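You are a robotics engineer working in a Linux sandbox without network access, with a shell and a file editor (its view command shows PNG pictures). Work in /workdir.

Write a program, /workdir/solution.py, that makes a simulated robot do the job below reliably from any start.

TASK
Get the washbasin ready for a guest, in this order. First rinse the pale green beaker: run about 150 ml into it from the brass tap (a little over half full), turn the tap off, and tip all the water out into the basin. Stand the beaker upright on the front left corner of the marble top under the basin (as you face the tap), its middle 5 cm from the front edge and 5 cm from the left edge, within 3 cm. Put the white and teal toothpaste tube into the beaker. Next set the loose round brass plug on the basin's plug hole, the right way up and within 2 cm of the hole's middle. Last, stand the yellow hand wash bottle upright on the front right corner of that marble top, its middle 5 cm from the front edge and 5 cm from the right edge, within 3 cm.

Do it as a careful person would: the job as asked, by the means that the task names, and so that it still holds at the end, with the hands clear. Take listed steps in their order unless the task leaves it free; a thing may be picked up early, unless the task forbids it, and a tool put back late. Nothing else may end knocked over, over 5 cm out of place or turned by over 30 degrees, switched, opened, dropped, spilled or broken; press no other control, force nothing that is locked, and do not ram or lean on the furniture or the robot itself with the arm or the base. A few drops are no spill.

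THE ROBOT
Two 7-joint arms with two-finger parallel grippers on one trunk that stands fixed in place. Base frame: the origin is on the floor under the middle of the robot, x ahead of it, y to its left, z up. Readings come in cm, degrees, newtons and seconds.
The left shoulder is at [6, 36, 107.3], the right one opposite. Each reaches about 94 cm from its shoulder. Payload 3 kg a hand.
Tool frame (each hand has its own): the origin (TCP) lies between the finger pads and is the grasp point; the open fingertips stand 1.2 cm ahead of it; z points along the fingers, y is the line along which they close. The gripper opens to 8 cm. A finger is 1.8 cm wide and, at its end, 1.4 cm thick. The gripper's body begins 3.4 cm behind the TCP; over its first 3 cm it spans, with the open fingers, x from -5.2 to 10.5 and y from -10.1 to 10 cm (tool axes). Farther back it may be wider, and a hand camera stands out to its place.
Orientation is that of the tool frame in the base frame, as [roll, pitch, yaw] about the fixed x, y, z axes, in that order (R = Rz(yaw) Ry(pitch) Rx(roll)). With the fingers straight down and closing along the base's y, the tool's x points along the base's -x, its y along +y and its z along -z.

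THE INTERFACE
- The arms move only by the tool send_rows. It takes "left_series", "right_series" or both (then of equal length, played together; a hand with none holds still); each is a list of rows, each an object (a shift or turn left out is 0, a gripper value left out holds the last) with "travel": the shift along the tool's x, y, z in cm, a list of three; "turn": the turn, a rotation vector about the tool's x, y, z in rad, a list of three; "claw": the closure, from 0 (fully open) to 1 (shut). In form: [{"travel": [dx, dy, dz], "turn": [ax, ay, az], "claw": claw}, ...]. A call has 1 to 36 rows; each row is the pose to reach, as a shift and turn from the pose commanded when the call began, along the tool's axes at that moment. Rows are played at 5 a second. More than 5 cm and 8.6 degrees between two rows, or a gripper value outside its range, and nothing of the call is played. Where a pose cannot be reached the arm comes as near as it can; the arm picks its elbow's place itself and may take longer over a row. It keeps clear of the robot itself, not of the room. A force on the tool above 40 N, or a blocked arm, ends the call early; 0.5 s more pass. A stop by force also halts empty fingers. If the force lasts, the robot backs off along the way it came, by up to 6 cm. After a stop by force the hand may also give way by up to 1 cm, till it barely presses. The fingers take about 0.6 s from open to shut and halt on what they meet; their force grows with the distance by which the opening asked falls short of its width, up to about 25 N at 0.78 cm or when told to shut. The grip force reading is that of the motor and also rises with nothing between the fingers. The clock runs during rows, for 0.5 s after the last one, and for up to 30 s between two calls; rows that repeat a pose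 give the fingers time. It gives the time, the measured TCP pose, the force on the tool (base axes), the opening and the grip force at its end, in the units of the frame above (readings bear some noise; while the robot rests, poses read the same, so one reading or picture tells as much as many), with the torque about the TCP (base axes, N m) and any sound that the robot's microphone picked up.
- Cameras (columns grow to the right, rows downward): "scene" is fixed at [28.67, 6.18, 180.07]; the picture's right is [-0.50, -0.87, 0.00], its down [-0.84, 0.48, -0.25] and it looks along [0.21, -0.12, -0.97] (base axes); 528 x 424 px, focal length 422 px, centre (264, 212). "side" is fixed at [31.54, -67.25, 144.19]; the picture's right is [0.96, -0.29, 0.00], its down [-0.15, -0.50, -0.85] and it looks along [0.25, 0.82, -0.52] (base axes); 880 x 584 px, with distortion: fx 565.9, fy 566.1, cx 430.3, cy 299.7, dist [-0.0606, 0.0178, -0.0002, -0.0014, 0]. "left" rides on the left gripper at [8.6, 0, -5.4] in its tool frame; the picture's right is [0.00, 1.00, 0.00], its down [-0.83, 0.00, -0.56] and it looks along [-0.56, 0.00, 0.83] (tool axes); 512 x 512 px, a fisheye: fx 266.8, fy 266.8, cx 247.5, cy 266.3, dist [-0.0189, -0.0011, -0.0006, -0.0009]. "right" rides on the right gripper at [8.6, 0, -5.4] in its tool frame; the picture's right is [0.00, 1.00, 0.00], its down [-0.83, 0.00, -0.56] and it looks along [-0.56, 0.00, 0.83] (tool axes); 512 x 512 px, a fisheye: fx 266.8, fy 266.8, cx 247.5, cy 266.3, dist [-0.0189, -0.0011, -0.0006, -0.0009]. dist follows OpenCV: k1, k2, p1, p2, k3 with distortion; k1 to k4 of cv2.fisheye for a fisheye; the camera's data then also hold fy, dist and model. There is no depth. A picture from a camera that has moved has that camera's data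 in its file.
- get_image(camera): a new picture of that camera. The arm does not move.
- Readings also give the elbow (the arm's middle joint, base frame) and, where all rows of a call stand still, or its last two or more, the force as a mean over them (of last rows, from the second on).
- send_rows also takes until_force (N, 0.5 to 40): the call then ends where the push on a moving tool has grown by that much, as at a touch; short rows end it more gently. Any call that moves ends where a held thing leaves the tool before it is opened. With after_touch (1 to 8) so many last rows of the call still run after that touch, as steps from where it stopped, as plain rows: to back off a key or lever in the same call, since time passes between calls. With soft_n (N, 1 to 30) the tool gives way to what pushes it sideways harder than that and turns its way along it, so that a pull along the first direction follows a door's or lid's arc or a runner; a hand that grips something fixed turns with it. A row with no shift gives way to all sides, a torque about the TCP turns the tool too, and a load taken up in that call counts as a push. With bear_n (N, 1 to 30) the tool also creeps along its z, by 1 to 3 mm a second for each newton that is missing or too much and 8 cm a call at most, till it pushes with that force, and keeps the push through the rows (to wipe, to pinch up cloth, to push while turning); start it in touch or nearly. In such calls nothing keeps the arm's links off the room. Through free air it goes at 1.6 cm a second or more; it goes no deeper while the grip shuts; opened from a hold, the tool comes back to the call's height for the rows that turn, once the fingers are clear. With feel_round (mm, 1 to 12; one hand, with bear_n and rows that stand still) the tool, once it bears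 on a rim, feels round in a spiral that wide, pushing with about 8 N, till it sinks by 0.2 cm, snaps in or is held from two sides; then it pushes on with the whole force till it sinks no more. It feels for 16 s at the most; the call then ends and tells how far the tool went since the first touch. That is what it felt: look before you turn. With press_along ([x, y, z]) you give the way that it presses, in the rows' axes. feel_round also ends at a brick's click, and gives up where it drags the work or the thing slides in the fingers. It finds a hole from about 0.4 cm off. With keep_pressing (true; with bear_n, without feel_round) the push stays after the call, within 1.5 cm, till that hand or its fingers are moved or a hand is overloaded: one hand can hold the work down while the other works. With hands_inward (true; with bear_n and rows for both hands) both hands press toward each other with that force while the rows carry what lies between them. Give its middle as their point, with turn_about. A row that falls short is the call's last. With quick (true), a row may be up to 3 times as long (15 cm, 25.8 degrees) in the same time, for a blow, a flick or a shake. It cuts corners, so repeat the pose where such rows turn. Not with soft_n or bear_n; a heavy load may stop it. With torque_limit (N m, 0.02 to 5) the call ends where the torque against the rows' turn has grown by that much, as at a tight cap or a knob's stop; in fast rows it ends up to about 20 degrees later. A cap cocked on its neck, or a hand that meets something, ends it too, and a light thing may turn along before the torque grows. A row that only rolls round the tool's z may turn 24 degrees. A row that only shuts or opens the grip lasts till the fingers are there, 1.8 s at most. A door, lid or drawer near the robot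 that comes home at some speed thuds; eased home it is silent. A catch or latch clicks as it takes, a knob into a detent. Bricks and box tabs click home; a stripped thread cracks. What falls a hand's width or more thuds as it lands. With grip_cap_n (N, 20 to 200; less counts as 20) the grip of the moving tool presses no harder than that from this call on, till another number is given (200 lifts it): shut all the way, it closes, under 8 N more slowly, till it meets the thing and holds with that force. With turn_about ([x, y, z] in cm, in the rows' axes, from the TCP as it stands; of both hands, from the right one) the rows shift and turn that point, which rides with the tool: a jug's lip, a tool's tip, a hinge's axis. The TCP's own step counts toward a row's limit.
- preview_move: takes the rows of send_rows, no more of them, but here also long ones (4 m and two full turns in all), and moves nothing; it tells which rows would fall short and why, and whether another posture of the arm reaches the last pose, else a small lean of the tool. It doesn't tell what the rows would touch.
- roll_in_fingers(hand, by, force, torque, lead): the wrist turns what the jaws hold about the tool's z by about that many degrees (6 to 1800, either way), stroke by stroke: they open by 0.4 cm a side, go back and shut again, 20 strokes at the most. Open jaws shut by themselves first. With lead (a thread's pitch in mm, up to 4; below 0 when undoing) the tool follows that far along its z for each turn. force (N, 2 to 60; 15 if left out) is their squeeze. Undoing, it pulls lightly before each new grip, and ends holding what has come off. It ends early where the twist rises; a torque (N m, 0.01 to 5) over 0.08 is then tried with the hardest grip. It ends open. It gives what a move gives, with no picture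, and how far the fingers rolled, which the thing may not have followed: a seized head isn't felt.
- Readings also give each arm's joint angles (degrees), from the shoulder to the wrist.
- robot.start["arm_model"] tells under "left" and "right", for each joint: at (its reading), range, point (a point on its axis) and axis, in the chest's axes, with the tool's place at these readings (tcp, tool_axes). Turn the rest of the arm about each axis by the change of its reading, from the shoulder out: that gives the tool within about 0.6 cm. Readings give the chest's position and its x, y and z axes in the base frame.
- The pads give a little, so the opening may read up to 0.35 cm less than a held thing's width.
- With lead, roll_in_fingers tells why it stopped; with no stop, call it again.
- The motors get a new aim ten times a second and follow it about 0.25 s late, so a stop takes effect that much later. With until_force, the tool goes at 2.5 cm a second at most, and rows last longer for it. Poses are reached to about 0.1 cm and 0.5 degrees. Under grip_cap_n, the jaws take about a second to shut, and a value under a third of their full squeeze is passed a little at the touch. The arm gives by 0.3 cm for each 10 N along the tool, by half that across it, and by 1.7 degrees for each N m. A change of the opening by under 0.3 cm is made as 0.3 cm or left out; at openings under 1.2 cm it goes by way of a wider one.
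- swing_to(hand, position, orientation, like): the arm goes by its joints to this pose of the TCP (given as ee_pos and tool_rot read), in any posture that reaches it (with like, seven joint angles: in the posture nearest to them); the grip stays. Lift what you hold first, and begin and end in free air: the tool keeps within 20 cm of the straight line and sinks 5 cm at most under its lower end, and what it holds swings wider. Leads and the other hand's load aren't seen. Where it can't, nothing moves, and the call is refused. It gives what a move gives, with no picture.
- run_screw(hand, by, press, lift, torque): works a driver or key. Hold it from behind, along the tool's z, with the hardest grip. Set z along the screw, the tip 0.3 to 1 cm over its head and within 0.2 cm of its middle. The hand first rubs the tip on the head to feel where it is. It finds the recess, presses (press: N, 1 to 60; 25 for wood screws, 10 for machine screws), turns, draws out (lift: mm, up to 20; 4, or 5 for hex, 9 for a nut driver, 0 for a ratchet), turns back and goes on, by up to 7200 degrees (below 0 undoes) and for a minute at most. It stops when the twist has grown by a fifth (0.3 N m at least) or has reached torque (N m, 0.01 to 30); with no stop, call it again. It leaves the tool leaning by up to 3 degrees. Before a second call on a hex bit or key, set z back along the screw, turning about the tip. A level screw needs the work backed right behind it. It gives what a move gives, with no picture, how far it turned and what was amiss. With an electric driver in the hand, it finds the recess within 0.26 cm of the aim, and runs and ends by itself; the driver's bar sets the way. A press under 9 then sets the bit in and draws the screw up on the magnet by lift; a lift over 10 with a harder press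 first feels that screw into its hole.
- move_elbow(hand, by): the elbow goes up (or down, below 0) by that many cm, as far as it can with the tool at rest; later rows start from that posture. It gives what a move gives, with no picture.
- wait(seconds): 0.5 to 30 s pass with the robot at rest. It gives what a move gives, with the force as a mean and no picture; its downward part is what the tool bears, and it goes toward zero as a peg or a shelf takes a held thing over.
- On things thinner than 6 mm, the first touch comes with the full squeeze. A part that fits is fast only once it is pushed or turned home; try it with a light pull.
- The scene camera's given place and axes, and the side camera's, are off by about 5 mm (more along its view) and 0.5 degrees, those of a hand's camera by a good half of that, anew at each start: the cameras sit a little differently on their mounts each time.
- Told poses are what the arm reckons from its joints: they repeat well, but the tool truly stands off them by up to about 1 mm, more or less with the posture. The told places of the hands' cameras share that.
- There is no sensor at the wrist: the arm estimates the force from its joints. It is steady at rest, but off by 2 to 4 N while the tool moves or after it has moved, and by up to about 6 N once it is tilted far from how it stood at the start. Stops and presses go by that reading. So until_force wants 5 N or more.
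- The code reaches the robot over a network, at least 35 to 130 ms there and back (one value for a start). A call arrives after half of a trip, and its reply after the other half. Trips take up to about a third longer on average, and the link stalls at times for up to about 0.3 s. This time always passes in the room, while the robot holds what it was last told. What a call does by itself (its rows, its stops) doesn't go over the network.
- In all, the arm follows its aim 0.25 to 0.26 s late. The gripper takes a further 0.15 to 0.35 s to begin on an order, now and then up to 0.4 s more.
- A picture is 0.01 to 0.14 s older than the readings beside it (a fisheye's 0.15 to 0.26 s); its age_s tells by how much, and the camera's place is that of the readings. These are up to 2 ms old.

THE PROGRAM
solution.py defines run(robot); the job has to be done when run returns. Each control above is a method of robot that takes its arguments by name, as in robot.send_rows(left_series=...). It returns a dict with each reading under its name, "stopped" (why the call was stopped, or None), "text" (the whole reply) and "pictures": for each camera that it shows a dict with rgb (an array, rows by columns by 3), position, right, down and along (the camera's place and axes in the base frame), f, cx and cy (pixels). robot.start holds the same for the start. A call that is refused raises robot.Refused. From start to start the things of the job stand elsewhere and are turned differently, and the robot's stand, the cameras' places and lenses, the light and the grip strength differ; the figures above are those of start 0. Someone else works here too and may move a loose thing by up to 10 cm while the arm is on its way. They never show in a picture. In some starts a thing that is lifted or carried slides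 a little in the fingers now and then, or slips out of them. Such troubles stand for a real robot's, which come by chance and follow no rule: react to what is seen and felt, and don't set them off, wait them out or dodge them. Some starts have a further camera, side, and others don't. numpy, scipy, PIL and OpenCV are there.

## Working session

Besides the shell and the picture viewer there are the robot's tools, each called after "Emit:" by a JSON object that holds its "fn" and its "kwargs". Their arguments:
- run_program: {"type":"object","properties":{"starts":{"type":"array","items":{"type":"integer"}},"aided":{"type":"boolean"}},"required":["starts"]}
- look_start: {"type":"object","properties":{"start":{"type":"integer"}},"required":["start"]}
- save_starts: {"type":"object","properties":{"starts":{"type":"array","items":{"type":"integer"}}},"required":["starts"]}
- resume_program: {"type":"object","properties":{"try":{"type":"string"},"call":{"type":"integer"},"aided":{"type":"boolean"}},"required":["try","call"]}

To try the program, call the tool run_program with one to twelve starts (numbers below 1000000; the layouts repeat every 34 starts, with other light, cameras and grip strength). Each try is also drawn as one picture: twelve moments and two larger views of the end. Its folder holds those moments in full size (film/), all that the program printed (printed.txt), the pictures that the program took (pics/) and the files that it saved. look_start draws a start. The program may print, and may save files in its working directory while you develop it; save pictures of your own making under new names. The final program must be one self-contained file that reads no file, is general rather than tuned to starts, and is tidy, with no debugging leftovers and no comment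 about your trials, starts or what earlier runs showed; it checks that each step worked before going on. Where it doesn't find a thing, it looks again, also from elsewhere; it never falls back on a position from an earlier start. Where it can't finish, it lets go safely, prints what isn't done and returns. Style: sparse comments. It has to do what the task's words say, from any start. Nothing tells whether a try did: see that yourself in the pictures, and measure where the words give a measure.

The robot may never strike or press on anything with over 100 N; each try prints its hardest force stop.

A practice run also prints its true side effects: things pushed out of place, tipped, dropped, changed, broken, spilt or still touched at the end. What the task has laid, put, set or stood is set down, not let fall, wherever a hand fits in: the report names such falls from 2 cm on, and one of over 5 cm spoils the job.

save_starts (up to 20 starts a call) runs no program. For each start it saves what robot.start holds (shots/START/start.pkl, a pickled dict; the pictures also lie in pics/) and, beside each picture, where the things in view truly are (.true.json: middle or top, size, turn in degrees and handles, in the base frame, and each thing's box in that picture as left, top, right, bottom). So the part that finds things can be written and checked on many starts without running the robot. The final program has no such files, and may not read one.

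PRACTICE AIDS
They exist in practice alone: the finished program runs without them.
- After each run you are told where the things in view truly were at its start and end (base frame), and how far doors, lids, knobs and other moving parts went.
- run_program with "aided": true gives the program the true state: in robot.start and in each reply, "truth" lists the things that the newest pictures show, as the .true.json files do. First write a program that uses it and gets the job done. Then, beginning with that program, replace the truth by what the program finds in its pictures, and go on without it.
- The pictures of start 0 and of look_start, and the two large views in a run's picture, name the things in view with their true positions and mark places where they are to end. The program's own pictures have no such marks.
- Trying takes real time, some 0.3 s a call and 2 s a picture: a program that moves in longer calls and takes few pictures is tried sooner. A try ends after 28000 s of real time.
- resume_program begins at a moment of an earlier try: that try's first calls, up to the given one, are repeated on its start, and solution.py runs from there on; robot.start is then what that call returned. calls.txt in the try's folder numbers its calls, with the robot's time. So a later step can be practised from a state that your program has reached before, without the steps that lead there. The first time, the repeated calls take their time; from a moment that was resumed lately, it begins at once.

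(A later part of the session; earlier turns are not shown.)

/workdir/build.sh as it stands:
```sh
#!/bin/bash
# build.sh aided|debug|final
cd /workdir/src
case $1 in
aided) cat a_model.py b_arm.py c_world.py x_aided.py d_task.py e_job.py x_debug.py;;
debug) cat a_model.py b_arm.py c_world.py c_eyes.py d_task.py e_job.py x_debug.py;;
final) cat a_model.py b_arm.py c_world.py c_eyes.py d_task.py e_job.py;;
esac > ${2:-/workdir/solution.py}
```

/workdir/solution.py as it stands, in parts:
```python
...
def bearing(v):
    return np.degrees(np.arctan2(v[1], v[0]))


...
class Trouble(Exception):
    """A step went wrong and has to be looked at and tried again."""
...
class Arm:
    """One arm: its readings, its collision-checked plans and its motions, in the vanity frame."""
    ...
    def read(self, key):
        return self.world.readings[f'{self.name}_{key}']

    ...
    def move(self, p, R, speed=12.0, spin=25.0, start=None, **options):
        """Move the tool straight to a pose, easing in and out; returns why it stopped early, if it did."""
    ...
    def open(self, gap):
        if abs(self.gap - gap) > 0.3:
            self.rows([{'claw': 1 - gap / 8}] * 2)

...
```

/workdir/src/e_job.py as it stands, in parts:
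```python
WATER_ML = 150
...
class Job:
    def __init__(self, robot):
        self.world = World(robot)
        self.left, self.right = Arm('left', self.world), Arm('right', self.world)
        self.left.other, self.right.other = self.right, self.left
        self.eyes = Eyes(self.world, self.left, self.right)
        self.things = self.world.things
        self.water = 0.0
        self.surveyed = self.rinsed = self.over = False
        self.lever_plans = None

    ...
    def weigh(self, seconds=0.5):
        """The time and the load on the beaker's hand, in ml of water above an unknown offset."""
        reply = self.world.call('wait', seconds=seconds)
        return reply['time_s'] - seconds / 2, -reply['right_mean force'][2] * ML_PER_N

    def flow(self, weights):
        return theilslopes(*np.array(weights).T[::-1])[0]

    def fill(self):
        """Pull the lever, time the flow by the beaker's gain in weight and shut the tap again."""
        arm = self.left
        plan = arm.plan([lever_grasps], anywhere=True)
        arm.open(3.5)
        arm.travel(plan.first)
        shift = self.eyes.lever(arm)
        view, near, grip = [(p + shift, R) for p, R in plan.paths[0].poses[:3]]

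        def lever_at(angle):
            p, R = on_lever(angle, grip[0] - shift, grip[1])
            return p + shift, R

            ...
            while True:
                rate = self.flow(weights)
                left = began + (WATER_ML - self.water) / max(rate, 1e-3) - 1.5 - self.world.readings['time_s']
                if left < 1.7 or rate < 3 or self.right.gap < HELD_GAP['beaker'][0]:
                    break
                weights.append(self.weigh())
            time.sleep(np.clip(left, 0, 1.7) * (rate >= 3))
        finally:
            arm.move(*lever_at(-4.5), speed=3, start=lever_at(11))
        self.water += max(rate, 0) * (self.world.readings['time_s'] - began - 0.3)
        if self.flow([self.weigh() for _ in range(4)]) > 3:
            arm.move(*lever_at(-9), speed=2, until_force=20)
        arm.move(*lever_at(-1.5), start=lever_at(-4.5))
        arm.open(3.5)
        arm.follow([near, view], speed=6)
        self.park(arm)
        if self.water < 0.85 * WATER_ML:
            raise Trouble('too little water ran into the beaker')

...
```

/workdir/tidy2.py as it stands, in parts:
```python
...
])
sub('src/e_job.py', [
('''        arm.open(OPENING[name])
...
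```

```bash
cd /workdir && ls runs/041_start269/film | tr '\n' ' '; python3 - <<'E'
import cv2,glob,numpy as np
out=[]
for d in ('041_start269','041_start270'):
    fs=sorted(glob.glob(f'runs/{d}/pics/*right.png')+glob.glob(f'runs/{d}/pics/*left.png'),key=lambda f:int(f.split('/')[-1][:3]))
    pick=[fs[-7],fs[-8],fs[-2],fs[-1]] if 0 else fs[-11:-8]+fs[-1:]
    out.append(np.hstack([cv2.putText(cv2.resize(cv2.imread(f),(400,400)),d[-3:]+' '+f.split('/')[-1],(4,14),0,.5,(0,255,255),1) for f in pick]))
cv2.imwrite('v/a.png',np.vstack(out))
E
```

```text
00_0s.png 01_16s.png 02_66s.png 03_99s.png 04_124s.png 05_157s.png 06_186s.png 07_236s.png 08_284s.png 09_342s.png 10_415s.png 11_439s.png 
```

View /workdir/v/a.png

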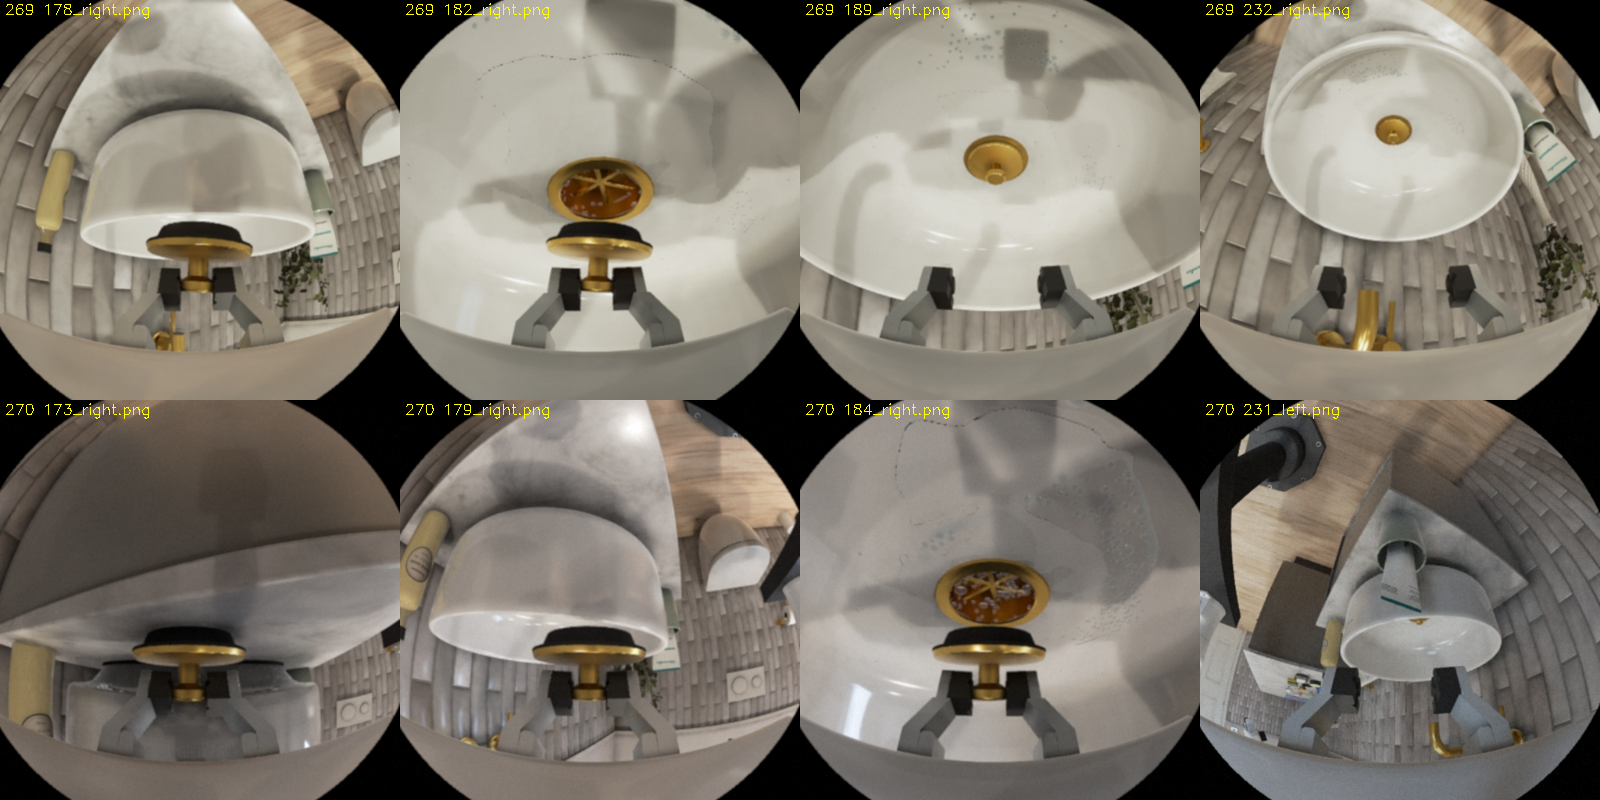

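```bash
cd /workdir && python3 - <<'E'
def sub(p,a,b):
    s=open(p).read(); assert s.count(a)==1,(p,a); open(p,'w').write(s.replace(a,b))
J='src/e_job.py'
sub(J,"self.surveyed = self.rinsed = self.over = False","self.surveyed = self.running = self.rinsed = self.over = False")
sub(J,'''    def fill(self):
''','''    def still_filling(self):
        """Whether the beaker gains weight; a short weighing can mislead, so a long one has to agree."""
        return all(self.flow([self.weigh() for _ in range(count)]) > 1.5 for count in (4, 10))

    def fill(self):
''')
sub(J,'''            arm.move(*lever_at(-4.5), speed=3, start=lever_at(11))
''','''            stopped = arm.move(*lever_at(-4.5), speed=3, start=lever_at(11))
''')
sub(J,'''        if self.flow([self.weigh() for _ in range(4)]) > 3:
            arm.move(*lever_at(-9), speed=2, until_force=20)
        arm.move(*lever_at(-1.5), start=lever_at(-4.5))
''','''        self.running = self.still_filling()
        if self.running:
            arm.move(*lever_at(-15), speed=0.4, start=lever_at(-4.5), until_force=8)
            self.running = self.still_filling()
        elif not stopped:
            arm.move(*lever_at(-1.5), start=lever_at(-4.5))
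''')
sub(J,'''        if self.water < 0.85 * WATER_ML:
            raise Trouble('too little''','''        if self.running:
            raise Trouble('the tap still runs')
        if self.water < 0.85 * WATER_ML:
            raise Trouble('too little''')
sub(J,'''        if self.water < 0.85 * WATER_ML:
            self.fill()''','''        if self.running or self.water < 0.85 * WATER_ML:
            self.fill()''')
E
./build.sh debug
cat >> solution.py <<'E'

# test: a false alarm where the vanity stands square, a short closing stroke where it stands askew
_sf, _mv, _f1, _N = Job.still_filling, Arm.move, Job.fill, [0]
def _still(self):
    _N[0] += 1; r = _sf(self); print('Still', r)
    return r or (_N[0] == 1 and abs(bearing(self.world.axes[:, 0])) < 20)
def _move(self, p, R, speed=12.0, spin=25.0, start=None, **o):
    import sys
    if sys._getframe(1).f_code.co_name == 'fill' and speed == 3 and p[0] > start[0][0] and abs(bearing(self.world.axes[:, 0])) > 20:
        p, R = sys._getframe(1).f_locals['lever_at'](3)
    return _mv(self, p, R, speed, spin, start, **o)
def _f(self):
    _f1(self); raise KeyError('end')
Job.still_filling, Arm.move, Job.fill = _still, _move, _f
E
```

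```text
(no output)
```

Emit:
{"fn": "run_program", "kwargs": {"starts": [269,274], "aided": true}}

```text
start 269: the program ran to its end; ended at 177 s after 86 calls; force stops 0; side effects: beaker is still touched; picture: runs/046_start269/film.png
truly, at the start (base frame, cm): rinsing beaker middle [59.5, 23.2, 81.0], turned 0.0 degrees; basin middle [70.4, 4.4, 83.9], turned 0.0 degrees; vanity top middle [69.6, 3.9, 76.0], turned 0.0 degrees; toothpaste tube middle [54.0, -15.0, 84.8], turned 0.0 degrees; basin plug middle [51.6, -7.4, 78.1], turned 4.0 degrees; plug hole top [70.4, 4.4, 78.7], turned 0.0 degrees; hand wash bottle middle [83.3, -16.2, 85.0], turned 178.0 degrees; temperature knob middle [87.0, 12.3, 112.2], turned to 0.0 degrees (shut -45.0, open 45.0); tap lever middle [86.0, 12.3, 107.1], turned to 0.0 degrees (shut 0.0, open 48.0); bottle cap middle [83.3, -16.2, 93.0], turned 178.0 degrees
truly, at the end (base frame, cm): rinsing beaker middle [72.9, 2.7, 97.8], turned 35.0 degrees; basin middle [70.4, 4.4, 83.9], turned 0.0 degrees; vanity top middle [69.6, 3.9, 76.0], turned 0.0 degrees; toothpaste tube middle [54.0, -15.0, 84.8], turned 0.0 degrees; basin plug middle [51.6, -7.4, 78.1], turned 4.0 degrees; hand wash bottle middle [83.3, -16.2, 85.0], turned 178.0 degrees; tap lever middle [86.0, 12.7, 107.1], turned to 0.2 degrees (shut 0.0, open 48.0); temperature knob middle [87.0, 12.3, 112.2], turned to 5.0 degrees (shut -45.0, open 45.0); bottle cap middle [83.3, -16.2, 93.0], turned 178.0 degrees
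truly, parts that move: temperature knob turns from -45 (shut) to 45 (open) degrees: 0 at the start, 0 to 5 on the way, 5 at the end; tap lever turns from 0 (shut) to 48 (open) degrees: 0 at the start, 0 to 9.3 on the way, 0.2 at the end; vanity drawer slides from 0 (shut) to 300 (open) mm: 0 at the start, 0 to 0 on the way, 0 at the end
Still False | Still False | EXC KeyError('end')

start 274: the program ran to its end; ended at 209 s after 101 calls; force stops 0; side effects: beaker is still touched; picture: runs/046_start274/film.png
truly, at the start (base frame, cm): rinsing beaker middle [30.5, 14.3, 81.0], turned -133.0 degrees; basin middle [53.7, 10.5, 83.9], turned 45.0 degrees; vanity top middle [53.5, 9.5, 76.0], turned 45.0 degrees; toothpaste tube middle [55.9, -14.9, 84.8], turned 45.0 degrees; basin plug middle [63.6, -8.5, 78.1], turned 45.0 degrees; plug hole top [53.7, 10.5, 78.7], turned 45.0 degrees; hand wash bottle middle [76.2, 6.7, 85.0], turned -39.0 degrees; temperature knob middle [59.9, 27.7, 112.2], turned to 0.0 degrees (shut -45.0, open 45.0); tap lever middle [59.2, 27.1, 107.1], turned to 0.0 degrees (shut 0.0, open 48.0); bottle cap middle [76.2, 6.7, 93.0], turned -39.0 degrees
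truly, at the end (base frame, cm): rinsing beaker middle [56.4, 11.2, 94.8], turned -133.0 degrees; basin middle [53.7, 10.5, 83.9], turned 45.0 degrees; vanity top middle [53.5, 9.5, 76.0], turned 45.0 degrees; toothpaste tube middle [55.9, -14.9, 84.8], turned 45.0 degrees; basin plug middle [63.6, -8.5, 78.1], turned 45.0 degrees; plug hole top [53.7, 10.5, 78.7], turned 45.0 degrees; hand wash bottle middle [76.2, 6.7, 85.0], turned -39.0 degrees; tap lever middle [59.1, 27.1, 107.1], turned to -0.0 degrees (shut 0.0, open 48.0); bottle cap middle [76.2, 6.7, 93.0], turned -39.0 degrees; temperature knob middle [59.9, 27.7, 112.2], turned to 0.9 degrees (shut -45.0, open 45.0)
truly, parts that move: temperature knob turns from -45 (shut) to 45 (open) degrees: 0 at the start, -0.1 to 0.9 on the way, 0.9 at the end; tap lever turns from 0 (shut) to 48 (open) degrees: 0 at the start, 0 to 9.6 on the way, -0 at the end; vanity drawer slides from 0 (shut) to 300 (open) mm: 0 at the start, 0 to 0 on the way, 0 at the end
Still True | Still False | EXC KeyError('end')
```

```bash
cd /workdir && cp bak/final4.py solution.py; for d in $(ls -d runs/046_*); do echo $d; grep -E "fill<|Still|filled" $d/log.txt | grep -v travel | tail -12 | sed -E 's/q \[[^]]*\]//' | cut -c1-190; done
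```

```text
runs/046_start269
#54 135.7 _move<fill<_fill l [ 13.4   9.4 105.3]  F [-1.4, 2.6, 1.7] gap 3.46 0.0    
#55 137.6 _move<fill<_fill l [ 15.9   7.7 104.5]  F [0.2, 2.3, 0.9] gap 3.46 0.2    
#56 140.7 shut<fill<_fill l [ 15.8   7.6 104.6]  F [-0.6, 0.2, 0.9] gap 1.15 16.6    
#57 142.2 _move<fill<_fill l [ 14.7   7.7 104.6]  F [4.3, 0.0, 1.2] gap 1.15 16.9    
#68 155.3 _move<fill<_fill l [ 15.9   7.7 104.6]  F [-17.1, 2.4, 2.5] gap 1.15 16.5    
Still False
#73 161.0 _move<fill<_fill l [ 16.8   7.7 104.6]  F [-0.6, 1.9, 1.9] gap 0.0 2.7  stopped in row 6 (left hand): the held thing left the tool; the commanded pose is now the   
Still False
#78 166.5 open<fill<_fill l [ 16.7   7.6 104.6]  F [-5.1, 0.2, 1.6] gap 3.42 0.0    
#79 168.3 _move<fill<_fill l [ 13.6   9.6 105.3]  F [-0.2, 2.3, 1.7] gap 3.49 0.1    
#80 170.2 _move<fill<_fill l [  9.5  12.3 106.6]  F [0.5, 2.1, 1.2] gap 3.49 0.0    
   filled 149.1189748070487
runs/046_start274
#56 151.1 _move<fill<_fill l [ 13.    9.2 105.3]  F [-2.1, -0.6, 0.0] gap 3.46 0.1    
#57 153.0 _move<fill<_fill l [ 15.7   7.8 104.6]  F [-2.8, -0.1, 0.2] gap 3.46 0.0    
#58 155.7 shut<fill<_fill l [ 15.7   7.8 104.5]  F [-2.0, -1.5, 1.1] gap 1.14 17.7    
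#59 157.3 _move<fill<_fill l [ 14.6   7.8 104.6]  F [4.9, 3.0, -0.5] gap 1.14 18.4    
#68 167.8 _move<fill<_fill l [ 15.1   7.8 104.6]  F [-6.6, -4.9, 2.4] gap 1.14 17.7    
Still True
#83 185.2 _move<fill<_fill l [ 15.7   7.8 104.6]  F [-3.6, 0.3, 1.7] gap 1.14 17.6  stopped in row 11 (left hand): the force on the tool changed by as much as was asked; the   
Still False
#88 190.7 open<fill<_fill l [ 15.7   7.9 104.5]  F [-2.1, 0.2, -0.3] gap 3.54 0.1    
#89 192.2 _move<fill<_fill l [ 13.1   9.1 105.3]  F [-1.1, -0.4, 0.0] gap 3.54 0.0    
#90 194.2 _move<fill<_fill l [  8.9  11.4 106.6]  F [-0.9, -0.1, -0.3] gap 3.54 0.1    
   filled 143.58526285131833
```

```bash
cd /workdir && ./build.sh final && cp solution.py bak/final5.py && rm -rf bak/src9 && cp -r src bak/src9; diff bak/final4.py solution.py; awk 'length>120' solution.py | wc -l; md5sum solution.py
```

```text
1380c1380
<         self.surveyed = self.rinsed = self.over = False
---
>         self.surveyed = self.running = self.rinsed = self.over = False
1575a1576,1579
>     def still_filling(self):
>         """Whether the beaker gains weight; a short weighing can mislead, so a long one has to agree."""
>         return all(self.flow([self.weigh() for _ in range(count)]) > 1.5 for count in (4, 10))
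> 
1607c1611
<             arm.move(*lever_at(-4.5), speed=3, start=lever_at(11))
---
>             stopped = arm.move(*lever_at(-4.5), speed=3, start=lever_at(11))
1609,1611c1613,1618
<         if self.flow([self.weigh() for _ in range(4)]) > 3:
<             arm.move(*lever_at(-9), speed=2, until_force=20)
<         arm.move(*lever_at(-1.5), start=lever_at(-4.5))
---
>         self.running = self.still_filling()
>         if self.running:
>             arm.move(*lever_at(-15), speed=0.4, start=lever_at(-4.5), until_force=8)
>             self.running = self.still_filling()
>         elif not stopped:
>             arm.move(*lever_at(-1.5), start=lever_at(-4.5))
1614a1622,1623
>         if self.running:
>             raise Trouble('the tap still runs')
1657c1666
<         if self.water < 0.85 * WATER_ML:
---
>         if self.running or self.water < 0.85 * WATER_ML:
0
bc627c83c8d7c2644ad38cb5e1a39d06  solution.py
```

Emit:
{"fn": "run_program", "kwargs": {"starts": [275,276,277,279,280,281,282,283,284,285,286,303]}}

```text
start 275: the program ran to its end; ended at 460 s after 213 calls; force stops 0; side effects: none; picture: runs/047_start275/film.png
truly, at the start (base frame, cm): rinsing beaker middle [47.4, 12.2, 81.0], turned 114.0 degrees; basin middle [60.4, -5.6, 83.9], turned 0.0 degrees; vanity top middle [59.6, -6.1, 76.0], turned 0.0 degrees; toothpaste tube middle [44.0, -25.0, 84.8], turned 0.0 degrees; basin plug middle [54.0, -26.0, 78.1], turned 0.0 degrees; plug hole top [60.4, -5.6, 78.7], turned 0.0 degrees; hand wash bottle middle [73.7, -26.5, 85.0], turned 2.0 degrees; temperature knob middle [77.0, 2.3, 112.2], turned to 0.0 degrees (shut -45.0, open 45.0); tap lever middle [76.0, 2.3, 107.1], turned to 0.0 degrees (shut 0.0,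 open 48.0); bottle cap middle [73.7, -26.5, 93.0], turned 2.0 degrees
truly, at the end (base frame, cm): rinsing beaker middle [44.3, 12.4, 81.0], turned 130.0 degrees; basin middle [60.4, -5.6, 83.9], turned 0.0 degrees; vanity top middle [59.6, -6.1, 76.0], turned 0.0 degrees; toothpaste tube middle [44.3, 12.2, 85.3], turned 1.0 degrees; basin plug middle [60.4, -5.6, 80.2], turned -33.0 degrees; plug hole top [60.4, -5.6, 78.7], turned 0.0 degrees; hand wash bottle middle [44.3, -24.4, 85.0], turned 77.0 degrees
truly, parts that move: temperature knob turns from -45 (shut) to 45 (open) degrees: 0 at the start, -0.5 to 0.3 on the way, 0.3 at the end; tap lever turns from 0 (shut) to 48 (open) degrees: 0 at the start, 0 to 9.3 on the way, -0 at the end; vanity drawer slides from 0 (shut) to 300 (open) mm: 0 at the start, 0 to 0 on the way, 0 at the end
Trouble: the plug is not where it was

start 276: the program ran to its end; ended at 536 s after 244 calls; force stops 0; side effects: none; picture: runs/047_start276/film.png
truly, at the start (base frame, cm): rinsing beaker middle [54.5, 23.2, 81.0], turned 0.0 degrees; basin middle [65.4, 4.4, 83.9], turned 0.0 degrees; vanity top middle [64.6, 3.9, 76.0], turned 0.0 degrees; toothpaste tube middle [49.0, -15.0, 84.8], turned 0.0 degrees; basin plug middle [64.7, -15.1, 78.1], turned -177.0 degrees; plug hole top [65.4, 4.4, 78.7], turned 0.0 degrees; hand wash bottle middle [74.4, -15.7, 85.0], turned -93.0 degrees; bottle cap middle [74.4, -15.7, 93.0], turned -93.0 degrees; temperature knob middle [82.0, 12.3, 112.2], turned to 0.0 degrees (shut -45.0, open 45.0); tap lever middle [81.0, 12.3, 107.1], turned to 0.0 degrees (shut 0.0, open 48.0)
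truly, at the end (base frame, cm): rinsing beaker middle [49.2, 22.2, 81.0], turned 0.0 degrees; basin middle [65.4, 4.4, 83.9], turned 0.0 degrees; vanity top middle [64.6, 3.9, 76.0], turned 0.0 degrees; toothpaste tube middle [49.0, 22.2, 85.3], turned 4.0 degrees; basin plug middle [65.4, 4.4, 80.2], turned -173.0 degrees; plug hole top [65.4, 4.4, 78.7], turned 0.0 degrees; hand wash bottle middle [49.3, -14.2, 85.0], turned -93.0 degrees
truly, parts that move: temperature knob turns from -45 (shut) to 45 (open) degrees: 0 at the start, -0.8 to 0.5 on the way, 0.5 at the end; tap lever turns from 0 (shut) to 48 (open) degrees: 0 at the start, 0 to 9.6 on the way, -0 at the end; vanity drawer slides from 0 (shut) to 300 (open) mm: 0 at the start, 0 to 0 on the way, 0 at the end
Trouble: the right arm stopped: stopped in row 15 (right hand): the held thing left the tool; the commanded pose is now the measured one
the tube is not in the fingers

start 277: the program ran to its end; ended at 460 s after 211 calls; force stops 0; side effects: none; picture: runs/047_start277/film.png
truly, at the start (base frame, cm): rinsing beaker middle [38.7, 17.4, 81.0], turned 72.0 degrees; basin middle [55.4, -0.6, 83.9], turned 0.0 degrees; vanity top middle [54.6, -1.1, 76.0], turned 0.0 degrees; toothpaste tube middle [39.0, -20.0, 84.8], turned 0.0 degrees; basin plug middle [49.0, -21.0, 78.1], turned 0.0 degrees; plug hole top [55.4, -0.6, 78.7], turned 0.0 degrees; hand wash bottle middle [68.6, -19.1, 85.0], turned -84.0 degrees; temperature knob middle [72.0, 7.3, 112.2], turned to 0.0 degrees (shut -45.0, open 45.0); tap lever middle [71.0, 7.3, 107.1], turned to 0.0 degrees (shut 0.0, open 48.0); bottle cap middle [68.6, -19.1, 93.0], turned -84.0 degrees
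truly, at the end (base frame, cm): rinsing beaker middle [39.1, 17.1, 81.0], turned 70.0 degrees; basin middle [55.4, -0.6, 83.9], turned 0.0 degrees; vanity top middle [54.6, -1.1, 76.0], turned 0.0 degrees; toothpaste tube middle [39.3, 17.1, 85.3], turned 17.0 degrees; basin plug middle [55.4, -0.6, 80.2], turned -45.0 degrees; plug hole top [55.4, -0.6, 78.7], turned 0.0 degrees; hand wash bottle middle [39.4, -19.6, 85.0], turned -129.0 degrees
truly, parts that move: temperature knob turns from -45 (shut) to 45 (open) degrees: 0 at the start, -0.1 to 1 on the way, 1 at the end; tap lever turns from 0 (shut) to 48 (open) degrees: 0 at the start, 0 to 10 on the way, 0 at the end; vanity drawer slides from 0 (shut) to 300 (open) mm: 0 at the start, 0 to 0 on the way, 0 at the end

start 279: the program ran to its end; ended at 497 s after 219 calls; force stops 0; side effects: none; picture: runs/047_start279/film.png
truly, at the start (base frame, cm): rinsing beaker middle [57.9, 19.4, 81.0], turned -5.0 degrees; basin middle [65.4, -0.6, 83.9], turned 0.0 degrees; vanity top middle [64.6, -1.1, 76.0], turned 0.0 degrees; toothpaste tube middle [49.0, -20.0, 84.8], turned 0.0 degrees; basin plug middle [57.1, -21.1, 78.1], turned 82.0 degrees; plug hole top [65.4, -0.6, 78.7], turned 0.0 degrees; hand wash bottle middle [72.3, -21.8, 85.0], turned -3.0 degrees; temperature knob middle [82.0, 7.3, 112.2], turned to 0.0 degrees (shut -45.0, open 45.0); tap lever middle [81.0, 7.3, 107.1], turned to 0.0 degrees (shut 0.0, open 48.0); bottle cap middle [72.3, -21.8, 93.0], turned -3.0 degrees
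truly, at the end (base frame, cm): rinsing beaker middle [49.1, 17.1, 81.0], turned -5.0 degrees; basin middle [65.4, -0.6, 83.9], turned 0.0 degrees; vanity top middle [64.6, -1.1, 76.0], turned 0.0 degrees; toothpaste tube middle [49.1, 17.3, 85.3], turned 4.0 degrees; basin plug middle [65.5, -0.6, 80.2], turned 82.0 degrees; plug hole top [65.4, -0.6, 78.7], turned 0.0 degrees; hand wash bottle middle [49.3, -19.4, 85.0], turned 27.0 degrees
truly, parts that move: temperature knob turns from -45 (shut) to 45 (open) degrees: 0 at the start, -0.5 to 0.4 on the way, 0.4 at the end; tap lever turns from 0 (shut) to 48 (open) degrees: 0 at the start, 0 to 9.8 on the way, -0 at the end; vanity drawer slides from 0 (shut) to 300 (open) mm: 0 at the start, 0 to 0 on the way, 0 at the end

start 280: the program ran to its end; ended at 509 s after 236 calls; force stops 0; side effects: none; picture: runs/047_start280/film.png
truly, at the start (base frame, cm): rinsing beaker middle [49.5, 23.2, 81.0], turned 0.0 degrees; basin middle [60.4, 4.4, 83.9], turned 0.0 degrees; vanity top middle [59.6, 3.9, 76.0], turned 0.0 degrees; toothpaste tube middle [44.0, -15.0, 84.8], turned 0.0 degrees; basin plug middle [54.0, -16.0, 78.1], turned 0.0 degrees; plug hole top [60.4, 4.4, 78.7], turned 0.0 degrees; hand wash bottle middle [73.6, -14.1, 85.0], turned -84.0 degrees; temperature knob middle [77.0, 12.3, 112.2], turned to 0.0 degrees (shut -45.0, open 45.0); tap lever middle [76.0, 12.3, 107.1], turned to 0.0 degrees (shut 0.0, open 48.0); bottle cap middle [73.6, -14.1, 93.0], turned -84.0 degrees
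truly, at the end (base frame, cm): rinsing beaker middle [44.1, 22.2, 81.0], turned 0.0 degrees; basin middle [60.4, 4.4, 83.9], turned 0.0 degrees; vanity top middle [59.6, 3.9, 76.0], turned 0.0 degrees; toothpaste tube middle [44.0, 22.1, 85.3], turned 2.0 degrees; basin plug middle [60.4, 4.4, 80.2], turned -34.0 degrees; plug hole top [60.4, 4.4, 78.7], turned 0.0 degrees; hand wash bottle middle [44.3, -14.7, 85.0], turned -84.0 degrees
truly, parts that move: temperature knob turns from -45 (shut) to 45 (open) degrees: 0 at the start, -0.3 to 1.1 on the way, 1.1 at the end; tap lever turns from 0 (shut) to 48 (open) degrees: 0 at the start, 0 to 9.6 on the way, -0 at the end; vanity drawer slides from 0 (shut) to 300 (open) mm: 0 at the start, 0 to 0 on the way, 0 at the end
Trouble: the plug is not where it was

start 281: the program ran to its end; ended at 469 s after 213 calls; force stops 0; side effects: none; picture: runs/047_start281/film.png
truly, at the start (base frame, cm): rinsing beaker middle [42.9, 18.4, 81.0], turned -167.0 degrees; basin middle [55.4, -0.6, 83.9], turned 0.0 degrees; vanity top middle [54.6, -1.1, 76.0], turned 0.0 degrees; toothpaste tube middle [39.0, -20.0, 84.8], turned 0.0 degrees; basin plug middle [49.0, -21.0, 78.1], turned 0.0 degrees; plug hole top [55.4, -0.6, 78.7], turned 0.0 degrees; hand wash bottle middle [69.9, -21.7, 85.0], turned -2.0 degrees; temperature knob middle [72.0, 7.3, 112.2], turned to 0.0 degrees (shut -45.0, open 45.0); tap lever middle [71.0, 7.3, 107.1], turned to 0.0 degrees (shut 0.0, open 48.0); bottle cap middle [69.9, -21.7, 93.0], turned -2.0 degrees
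truly, at the end (base frame, cm): rinsing beaker middle [39.3, 17.3, 81.0], turned -172.0 degrees; basin middle [55.4, -0.6, 83.9], turned 0.0 degrees; vanity top middle [54.6, -1.1, 76.0], turned 0.0 degrees; toothpaste tube middle [39.6, 17.6, 85.3], turned 17.0 degrees; basin plug middle [55.4, -0.6, 80.2], turned -44.0 degrees; plug hole top [55.4, -0.6, 78.7], turned 0.0 degrees; hand wash bottle middle [39.4, -19.4, 85.0], turned 88.0 degrees
truly, parts that move: temperature knob turns from -45 (shut) to 45 (open) degrees: 0 at the start, -0.2 to 0.8 on the way, 0.8 at the end; tap lever turns from 0 (shut) to 48 (open) degrees: 0 at the start, 0 to 10.2 on the way, -0 at the end; vanity drawer slides from 0 (shut) to 300 (open) mm: 0 at the start, 0 to 0 on the way, 0 at the end

start 282: the program ran to its end; ended at 498 s after 225 calls; force stops 0; side effects: none; picture: runs/047_start282/film.png
truly, at the start (base frame, cm): rinsing beaker middle [41.6, 19.5, 81.0], turned 3.0 degrees; basin middle [55.4, -0.6, 83.9], turned 0.0 degrees; vanity top middle [54.6, -1.1, 76.0], turned 0.0 degrees; toothpaste tube middle [39.0, -20.0, 84.8], turned 0.0 degrees; basin plug middle [55.0, -20.8, 78.1], turned -172.0 degrees; plug hole top [55.4, -0.6, 78.7], turned 0.0 degrees; hand wash bottle middle [70.7, -20.0, 85.0], turned -5.0 degrees; temperature knob middle [72.0, 7.3, 112.2], turned to 0.0 degrees (shut -45.0, open 45.0); tap lever middle [71.0, 7.3, 107.1], turned to 0.0 degrees (shut 0.0, open 48.0); bottle cap middle [70.7, -20.0, 93.0], turned -5.0 degrees
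truly, at the end (base frame, cm): rinsing beaker middle [39.4, 17.2, 81.0], turned 3.0 degrees; basin middle [55.4, -0.6, 83.9], turned 0.0 degrees; vanity top middle [54.6, -1.1, 76.0], turned 0.0 degrees; toothpaste tube middle [39.5, 17.4, 85.3], turned 16.0 degrees; basin plug middle [55.4, -0.6, 80.2], turned 157.0 degrees; plug hole top [55.4, -0.6, 78.7], turned 0.0 degrees; hand wash bottle middle [39.2, -19.6, 85.0], turned 85.0 degrees
truly, parts that move: temperature knob turns from -45 (shut) to 45 (open) degrees: 0 at the start, -0.3 to 1 on the way, 1 at the end; tap lever turns from 0 (shut) to 48 (open) degrees: 0 at the start, 0 to 9.6 on the way, 0 at the end

start 283: the program ran to its end; ended at 506 s after 219 calls; force stops 0; side effects: none; picture: runs/047_start283/film.png
truly, at the start (base frame, cm): rinsing beaker middle [49.5, 23.2, 81.0], turned 0.0 degrees; basin middle [60.4, 4.4, 83.9], turned 0.0 degrees; vanity top middle [59.6, 3.9, 76.0], turned 0.0 degrees; toothpaste tube middle [44.0, -15.0, 84.8], turned 0.0 degrees; basin plug middle [57.1, -16.1, 78.1], turned 177.0 degrees; plug hole top [60.4, 4.4, 78.7], turned 0.0 degrees; hand wash bottle middle [66.7, -16.9, 85.0], turned -178.0 degrees; temperature knob middle [77.0, 12.3, 112.2], turned to 0.0 degrees (shut -45.0, open 45.0); tap lever middle [76.0, 12.3, 107.1], turned to 0.0 degrees (shut 0.0, open 48.0); bottle cap middle [66.7, -16.9, 93.0], turned -178.0 degrees
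truly, at the end (base frame, cm): rinsing beaker middle [44.2, 22.4, 81.0], turned 1.0 degrees; basin middle [60.4, 4.4, 83.9], turned 0.0 degrees; vanity top middle [59.6, 3.9, 76.0], turned 0.0 degrees; toothpaste tube middle [44.1, 22.4, 85.3], turned -1.0 degrees; basin plug middle [60.4, 4.4, 80.2], turned 163.0 degrees; plug hole top [60.4, 4.4, 78.7], turned 0.0 degrees; hand wash bottle middle [44.3, -14.4, 85.0], turned -179.0 degrees
truly, parts that move: temperature knob turns from -45 (shut) to 45 (open) degrees: 0 at the start, -0.6 to 1.1 on the way, 1.1 at the end; tap lever turns from 0 (shut) to 48 (open) degrees: 0 at the start, 0 to 10.2 on the way, -0 at the end; vanity drawer slides from 0 (shut) to 300 (open) mm: 0 at the start, 0 to 0 on the way, 0 at the end

start 284: the program ran to its end; ended at 438 s after 198 calls; force stops 0; side effects: none; picture: runs/047_start284/film.png
truly, at the start (base frame, cm): rinsing beaker middle [56.1, 18.2, 81.0], turned 179.0 degrees; basin middle [65.4, -0.6, 83.9], turned 0.0 degrees; vanity top middle [64.6, -1.1, 76.0], turned 0.0 degrees; toothpaste tube middle [49.0, -20.0, 84.8], turned 0.0 degrees; basin plug middle [60.2, -22.5, 78.1], turned -1.0 degrees; plug hole top [65.4, -0.6, 78.7], turned 0.0 degrees; hand wash bottle middle [82.6, -21.8, 85.0], turned 86.0 degrees; temperature knob middle [82.0, 7.3, 112.2], turned to 0.0 degrees (shut -45.0, open 45.0); tap lever middle [81.0, 7.3, 107.1], turned to 0.0 degrees (shut 0.0, open 48.0); bottle cap middle [82.6, -21.8, 93.0], turned 86.0 degrees
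truly, at the end (base frame, cm): rinsing beaker middle [49.1, 17.4, 81.0], turned -141.0 degrees; basin middle [65.4, -0.6, 83.9], turned 0.0 degrees; vanity top middle [64.6, -1.1, 76.0], turned 0.0 degrees; toothpaste tube middle [49.2, 17.3, 85.3], turned -1.0 degrees; basin plug middle [65.4, -0.6, 80.2], turned -15.0 degrees; plug hole top [65.4, -0.6, 78.7], turned 0.0 degrees; hand wash bottle middle [49.2, -19.5, 85.0], turned 71.0 degrees
truly, parts that move: temperature knob turns from -45 (shut) to 45 (open) degrees: 0 at the start, -0.3 to 0.6 on the way, 0.6 at the end; tap lever turns from 0 (shut) to 48 (open) degrees: 0 at the start, 0 to 9.5 on the way, -0 at the end; vanity drawer slides from 0 (shut) to 300 (open) mm: 0 at the start, 0 to 0 on the way, 0 at the end

start 285: the program ran to its end; ended at 440 s after 198 calls; force stops 0; side effects: none; picture: runs/047_start285/film.png
truly, at the start (base frame, cm): rinsing beaker middle [57.3, 19.4, 81.0], turned 87.0 degrees; basin middle [65.4, -0.6, 83.9], turned 0.0 degrees; vanity top middle [64.6, -1.1, 76.0], turned 0.0 degrees; toothpaste tube middle [49.0, -20.0, 84.8], turned 0.0 degrees; basin plug middle [59.0, -21.0, 78.1], turned 0.0 degrees; plug hole top [65.4, -0.6, 78.7], turned 0.0 degrees; hand wash bottle middle [74.6, -19.9, 85.0], turned 82.0 degrees; bottle cap middle [74.6, -19.9, 93.0], turned 82.0 degrees; temperature knob middle [82.0, 7.3, 112.2], turned to 0.0 degrees (shut -45.0, open 45.0); tap lever middle [81.0, 7.3, 107.1], turned to 0.0 degrees (shut 0.0, open 48.0)
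truly, at the end (base frame, cm): rinsing beaker middle [49.3, 17.3, 81.0], turned 132.0 degrees; basin middle [65.4, -0.6, 83.9], turned 0.0 degrees; vanity top middle [64.6, -1.1, 76.0], turned 0.0 degrees; toothpaste tube middle [49.3, 17.4, 85.3], turned 0.0 degrees; basin plug middle [65.4, -0.6, 80.2], turned -30.0 degrees; plug hole top [65.4, -0.6, 78.7], turned 0.0 degrees; hand wash bottle middle [49.3, -19.5, 85.0], turned 82.0 degrees
truly, parts that move: temperature knob turns from -45 (shut) to 45 (open) degrees: 0 at the start, -0.3 to 0.7 on the way, 0.7 at the end; tap lever turns from 0 (shut) to 48 (open) degrees: 0 at the start, 0 to 9.9 on the way, 0 at the end; vanity drawer slides from 0 (shut) to 300 (open) mm: 0 at the start, 0 to 0 on the way, 0 at the end

start 286: the program ran to its end; ended at 464 s after 209 calls; force stops 0; side effects: none; picture: runs/047_start286/film.png
truly, at the start (base frame, cm): rinsing beaker middle [32.7, 16.0, 81.0], turned 45.0 degrees; basin middle [53.7, 10.5, 83.9], turned 45.0 degrees; vanity top middle [53.5, 9.5, 76.0], turned 45.0 degrees; toothpaste tube middle [55.9, -14.9, 84.8], turned 45.0 degrees; basin plug middle [60.0, -8.8, 78.1], turned 37.0 degrees; plug hole top [53.7, 10.5, 78.7], turned 45.0 degrees; hand wash bottle middle [75.7, 5.6, 85.0], turned 128.0 degrees; temperature knob middle [59.9, 27.7, 112.2], turned to 0.0 degrees (shut -45.0, open 45.0); tap lever middle [59.2, 27.1, 107.1], turned to 0.0 degrees (shut 0.0, open 48.0); bottle cap middle [75.7, 5.6, 93.0], turned 128.0 degrees
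truly, at the end (base frame, cm): rinsing beaker middle [29.4, 11.6, 81.0], turned 57.0 degrees; basin middle [53.7, 10.5, 83.9], turned 45.0 degrees; vanity top middle [53.5, 9.5, 76.0], turned 45.0 degrees; toothpaste tube middle [29.4, 11.5, 85.3], turned 46.0 degrees; basin plug middle [53.7, 10.4, 80.2], turned 36.0 degrees; plug hole top [53.7, 10.5, 78.7], turned 45.0 degrees; hand wash bottle middle [55.8, -14.2, 85.0], turned 128.0 degrees; temperature knob middle [59.9, 27.7, 112.2], turned to 0.9 degrees (shut -45.0, open 45.0); tap lever middle [59.1, 27.1, 107.1], turned to -0.0 degrees (shut 0.0, open 48.0)
truly, parts that move: temperature knob turns from -45 (shut) to 45 (open) degrees: 0 at the start, 0 to 0.9 on the way, 0.9 at the end; tap lever turns from 0 (shut) to 48 (open) degrees: 0 at the start, 0 to 10 on the way, -0 at the end

start 303: the program ran to its end; ended at 446 s after 194 calls; force stops 0; side effects: none; picture: runs/047_start303/film.png
truly, at the start (base frame, cm): rinsing beaker middle [59.5, 23.2, 81.0], turned 0.0 degrees; basin middle [70.4, 4.4, 83.9], turned 0.0 degrees; vanity top middle [69.6, 3.9, 76.0], turned 0.0 degrees; toothpaste tube middle [54.0, -15.0, 84.8], turned 0.0 degrees; basin plug middle [51.6, -7.4, 78.1], turned 4.0 degrees; plug hole top [70.4, 4.4, 78.7], turned 0.0 degrees; hand wash bottle middle [83.3, -16.2, 85.0], turned 178.0 degrees; temperature knob middle [87.0, 12.3, 112.2], turned to 0.0 degrees (shut -45.0, open 45.0); tap lever middle [86.0, 12.3, 107.1], turned to 0.0 degrees (shut 0.0, open 48.0); bottle cap middle [83.3, -16.2, 93.0], turned 178.0 degrees
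truly, at the end (base frame, cm): rinsing beaker middle [54.2, 22.1, 81.0], turned 16.0 degrees; basin middle [70.4, 4.4, 83.9], turned 0.0 degrees; vanity top middle [69.6, 3.9, 76.0], turned 0.0 degrees; toothpaste tube middle [54.3, 22.1, 85.3], turned -1.0 degrees; basin plug middle [70.3, 4.4, 80.2], turned 3.0 degrees; plug hole top [70.4, 4.4, 78.7], turned 0.0 degrees; hand wash bottle middle [54.2, -14.5, 85.0], turned -166.0 degrees; bottle cap middle [54.2, -14.5, 93.0], turned -166.0 degrees
truly, parts that move: temperature knob turns from -45 (shut) to 45 (open) degrees: 0 at the start, -0.6 to 1.3 on the way, 1.3 at the end; tap lever turns from 0 (shut) to 48 (open) degrees: 0 at the start, 0 to 9.5 on the way, -0 at the end; vanity drawer slides from 0 (shut) to 300 (open) mm: 0 at the start, 0 to 0 on the way, 0 at the end
```

```bash
cd /workdir && md5sum solution.py bak/final5.py && wc -l solution.py && python3 -c "import ast;ast.parse(open('solution.py').read())" && ls runs | tail -14 && grep -nE "open\(|pickle|truth|imwrite|\.save\(" solution.py
```

```text
bc627c83c8d7c2644ad38cb5e1a39d06  solution.py
bc627c83c8d7c2644ad38cb5e1a39d06  bak/final5.py
1798 solution.py
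046_start269
046_start274
047_start275
047_start276
047_start277
047_start279
047_start280
047_start281
047_start282
047_start283
047_start284
047_start285
047_start286
047_start303
626:    def open(self, gap):
1456:        arm.open(OPENING[name])
1520:        arm.open(width + 0.4)
1562:        arm.open(OPENING[name])
1584:        arm.open(3.5)
1619:        arm.open(3.5)
1718:                arm.open(max(arm.gap, 4.5))
1734:        arm.open(OPENING[name])
```

View /workdir/runs/047_start276/film.png

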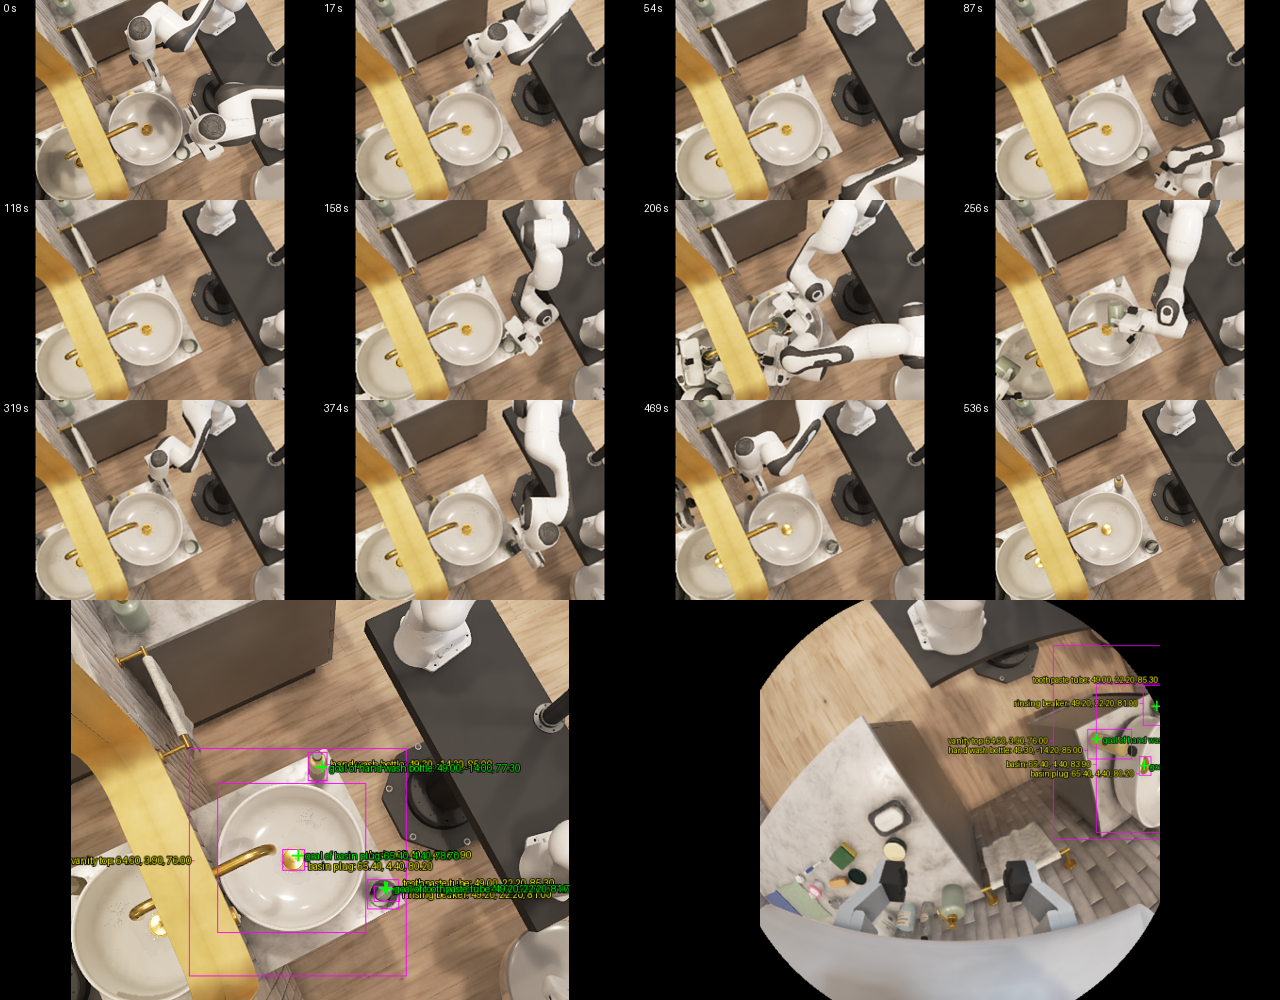

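```bash
cd /workdir && ls runs/047_start276; for d in runs/047_*; do echo "== $d"; cut -c1-200 $d/printed.txt | tail -12; done
```

```text
calls.txt
film
film.png
pics
printed.txt
solution.py
== runs/047_start275
Trouble: the plug is not where it was
== runs/047_start276
Trouble: the right arm stopped: stopped in row 15 (right hand): the held thing left the tool; the commanded pose is now the measured one
the tube is not in the fingers
== runs/047_start277
== runs/047_start279
== runs/047_start280
Trouble: the plug is not where it was
== runs/047_start281
== runs/047_start282
== runs/047_start283
== runs/047_start284
== runs/047_start285
== runs/047_start286
== runs/047_start303
```

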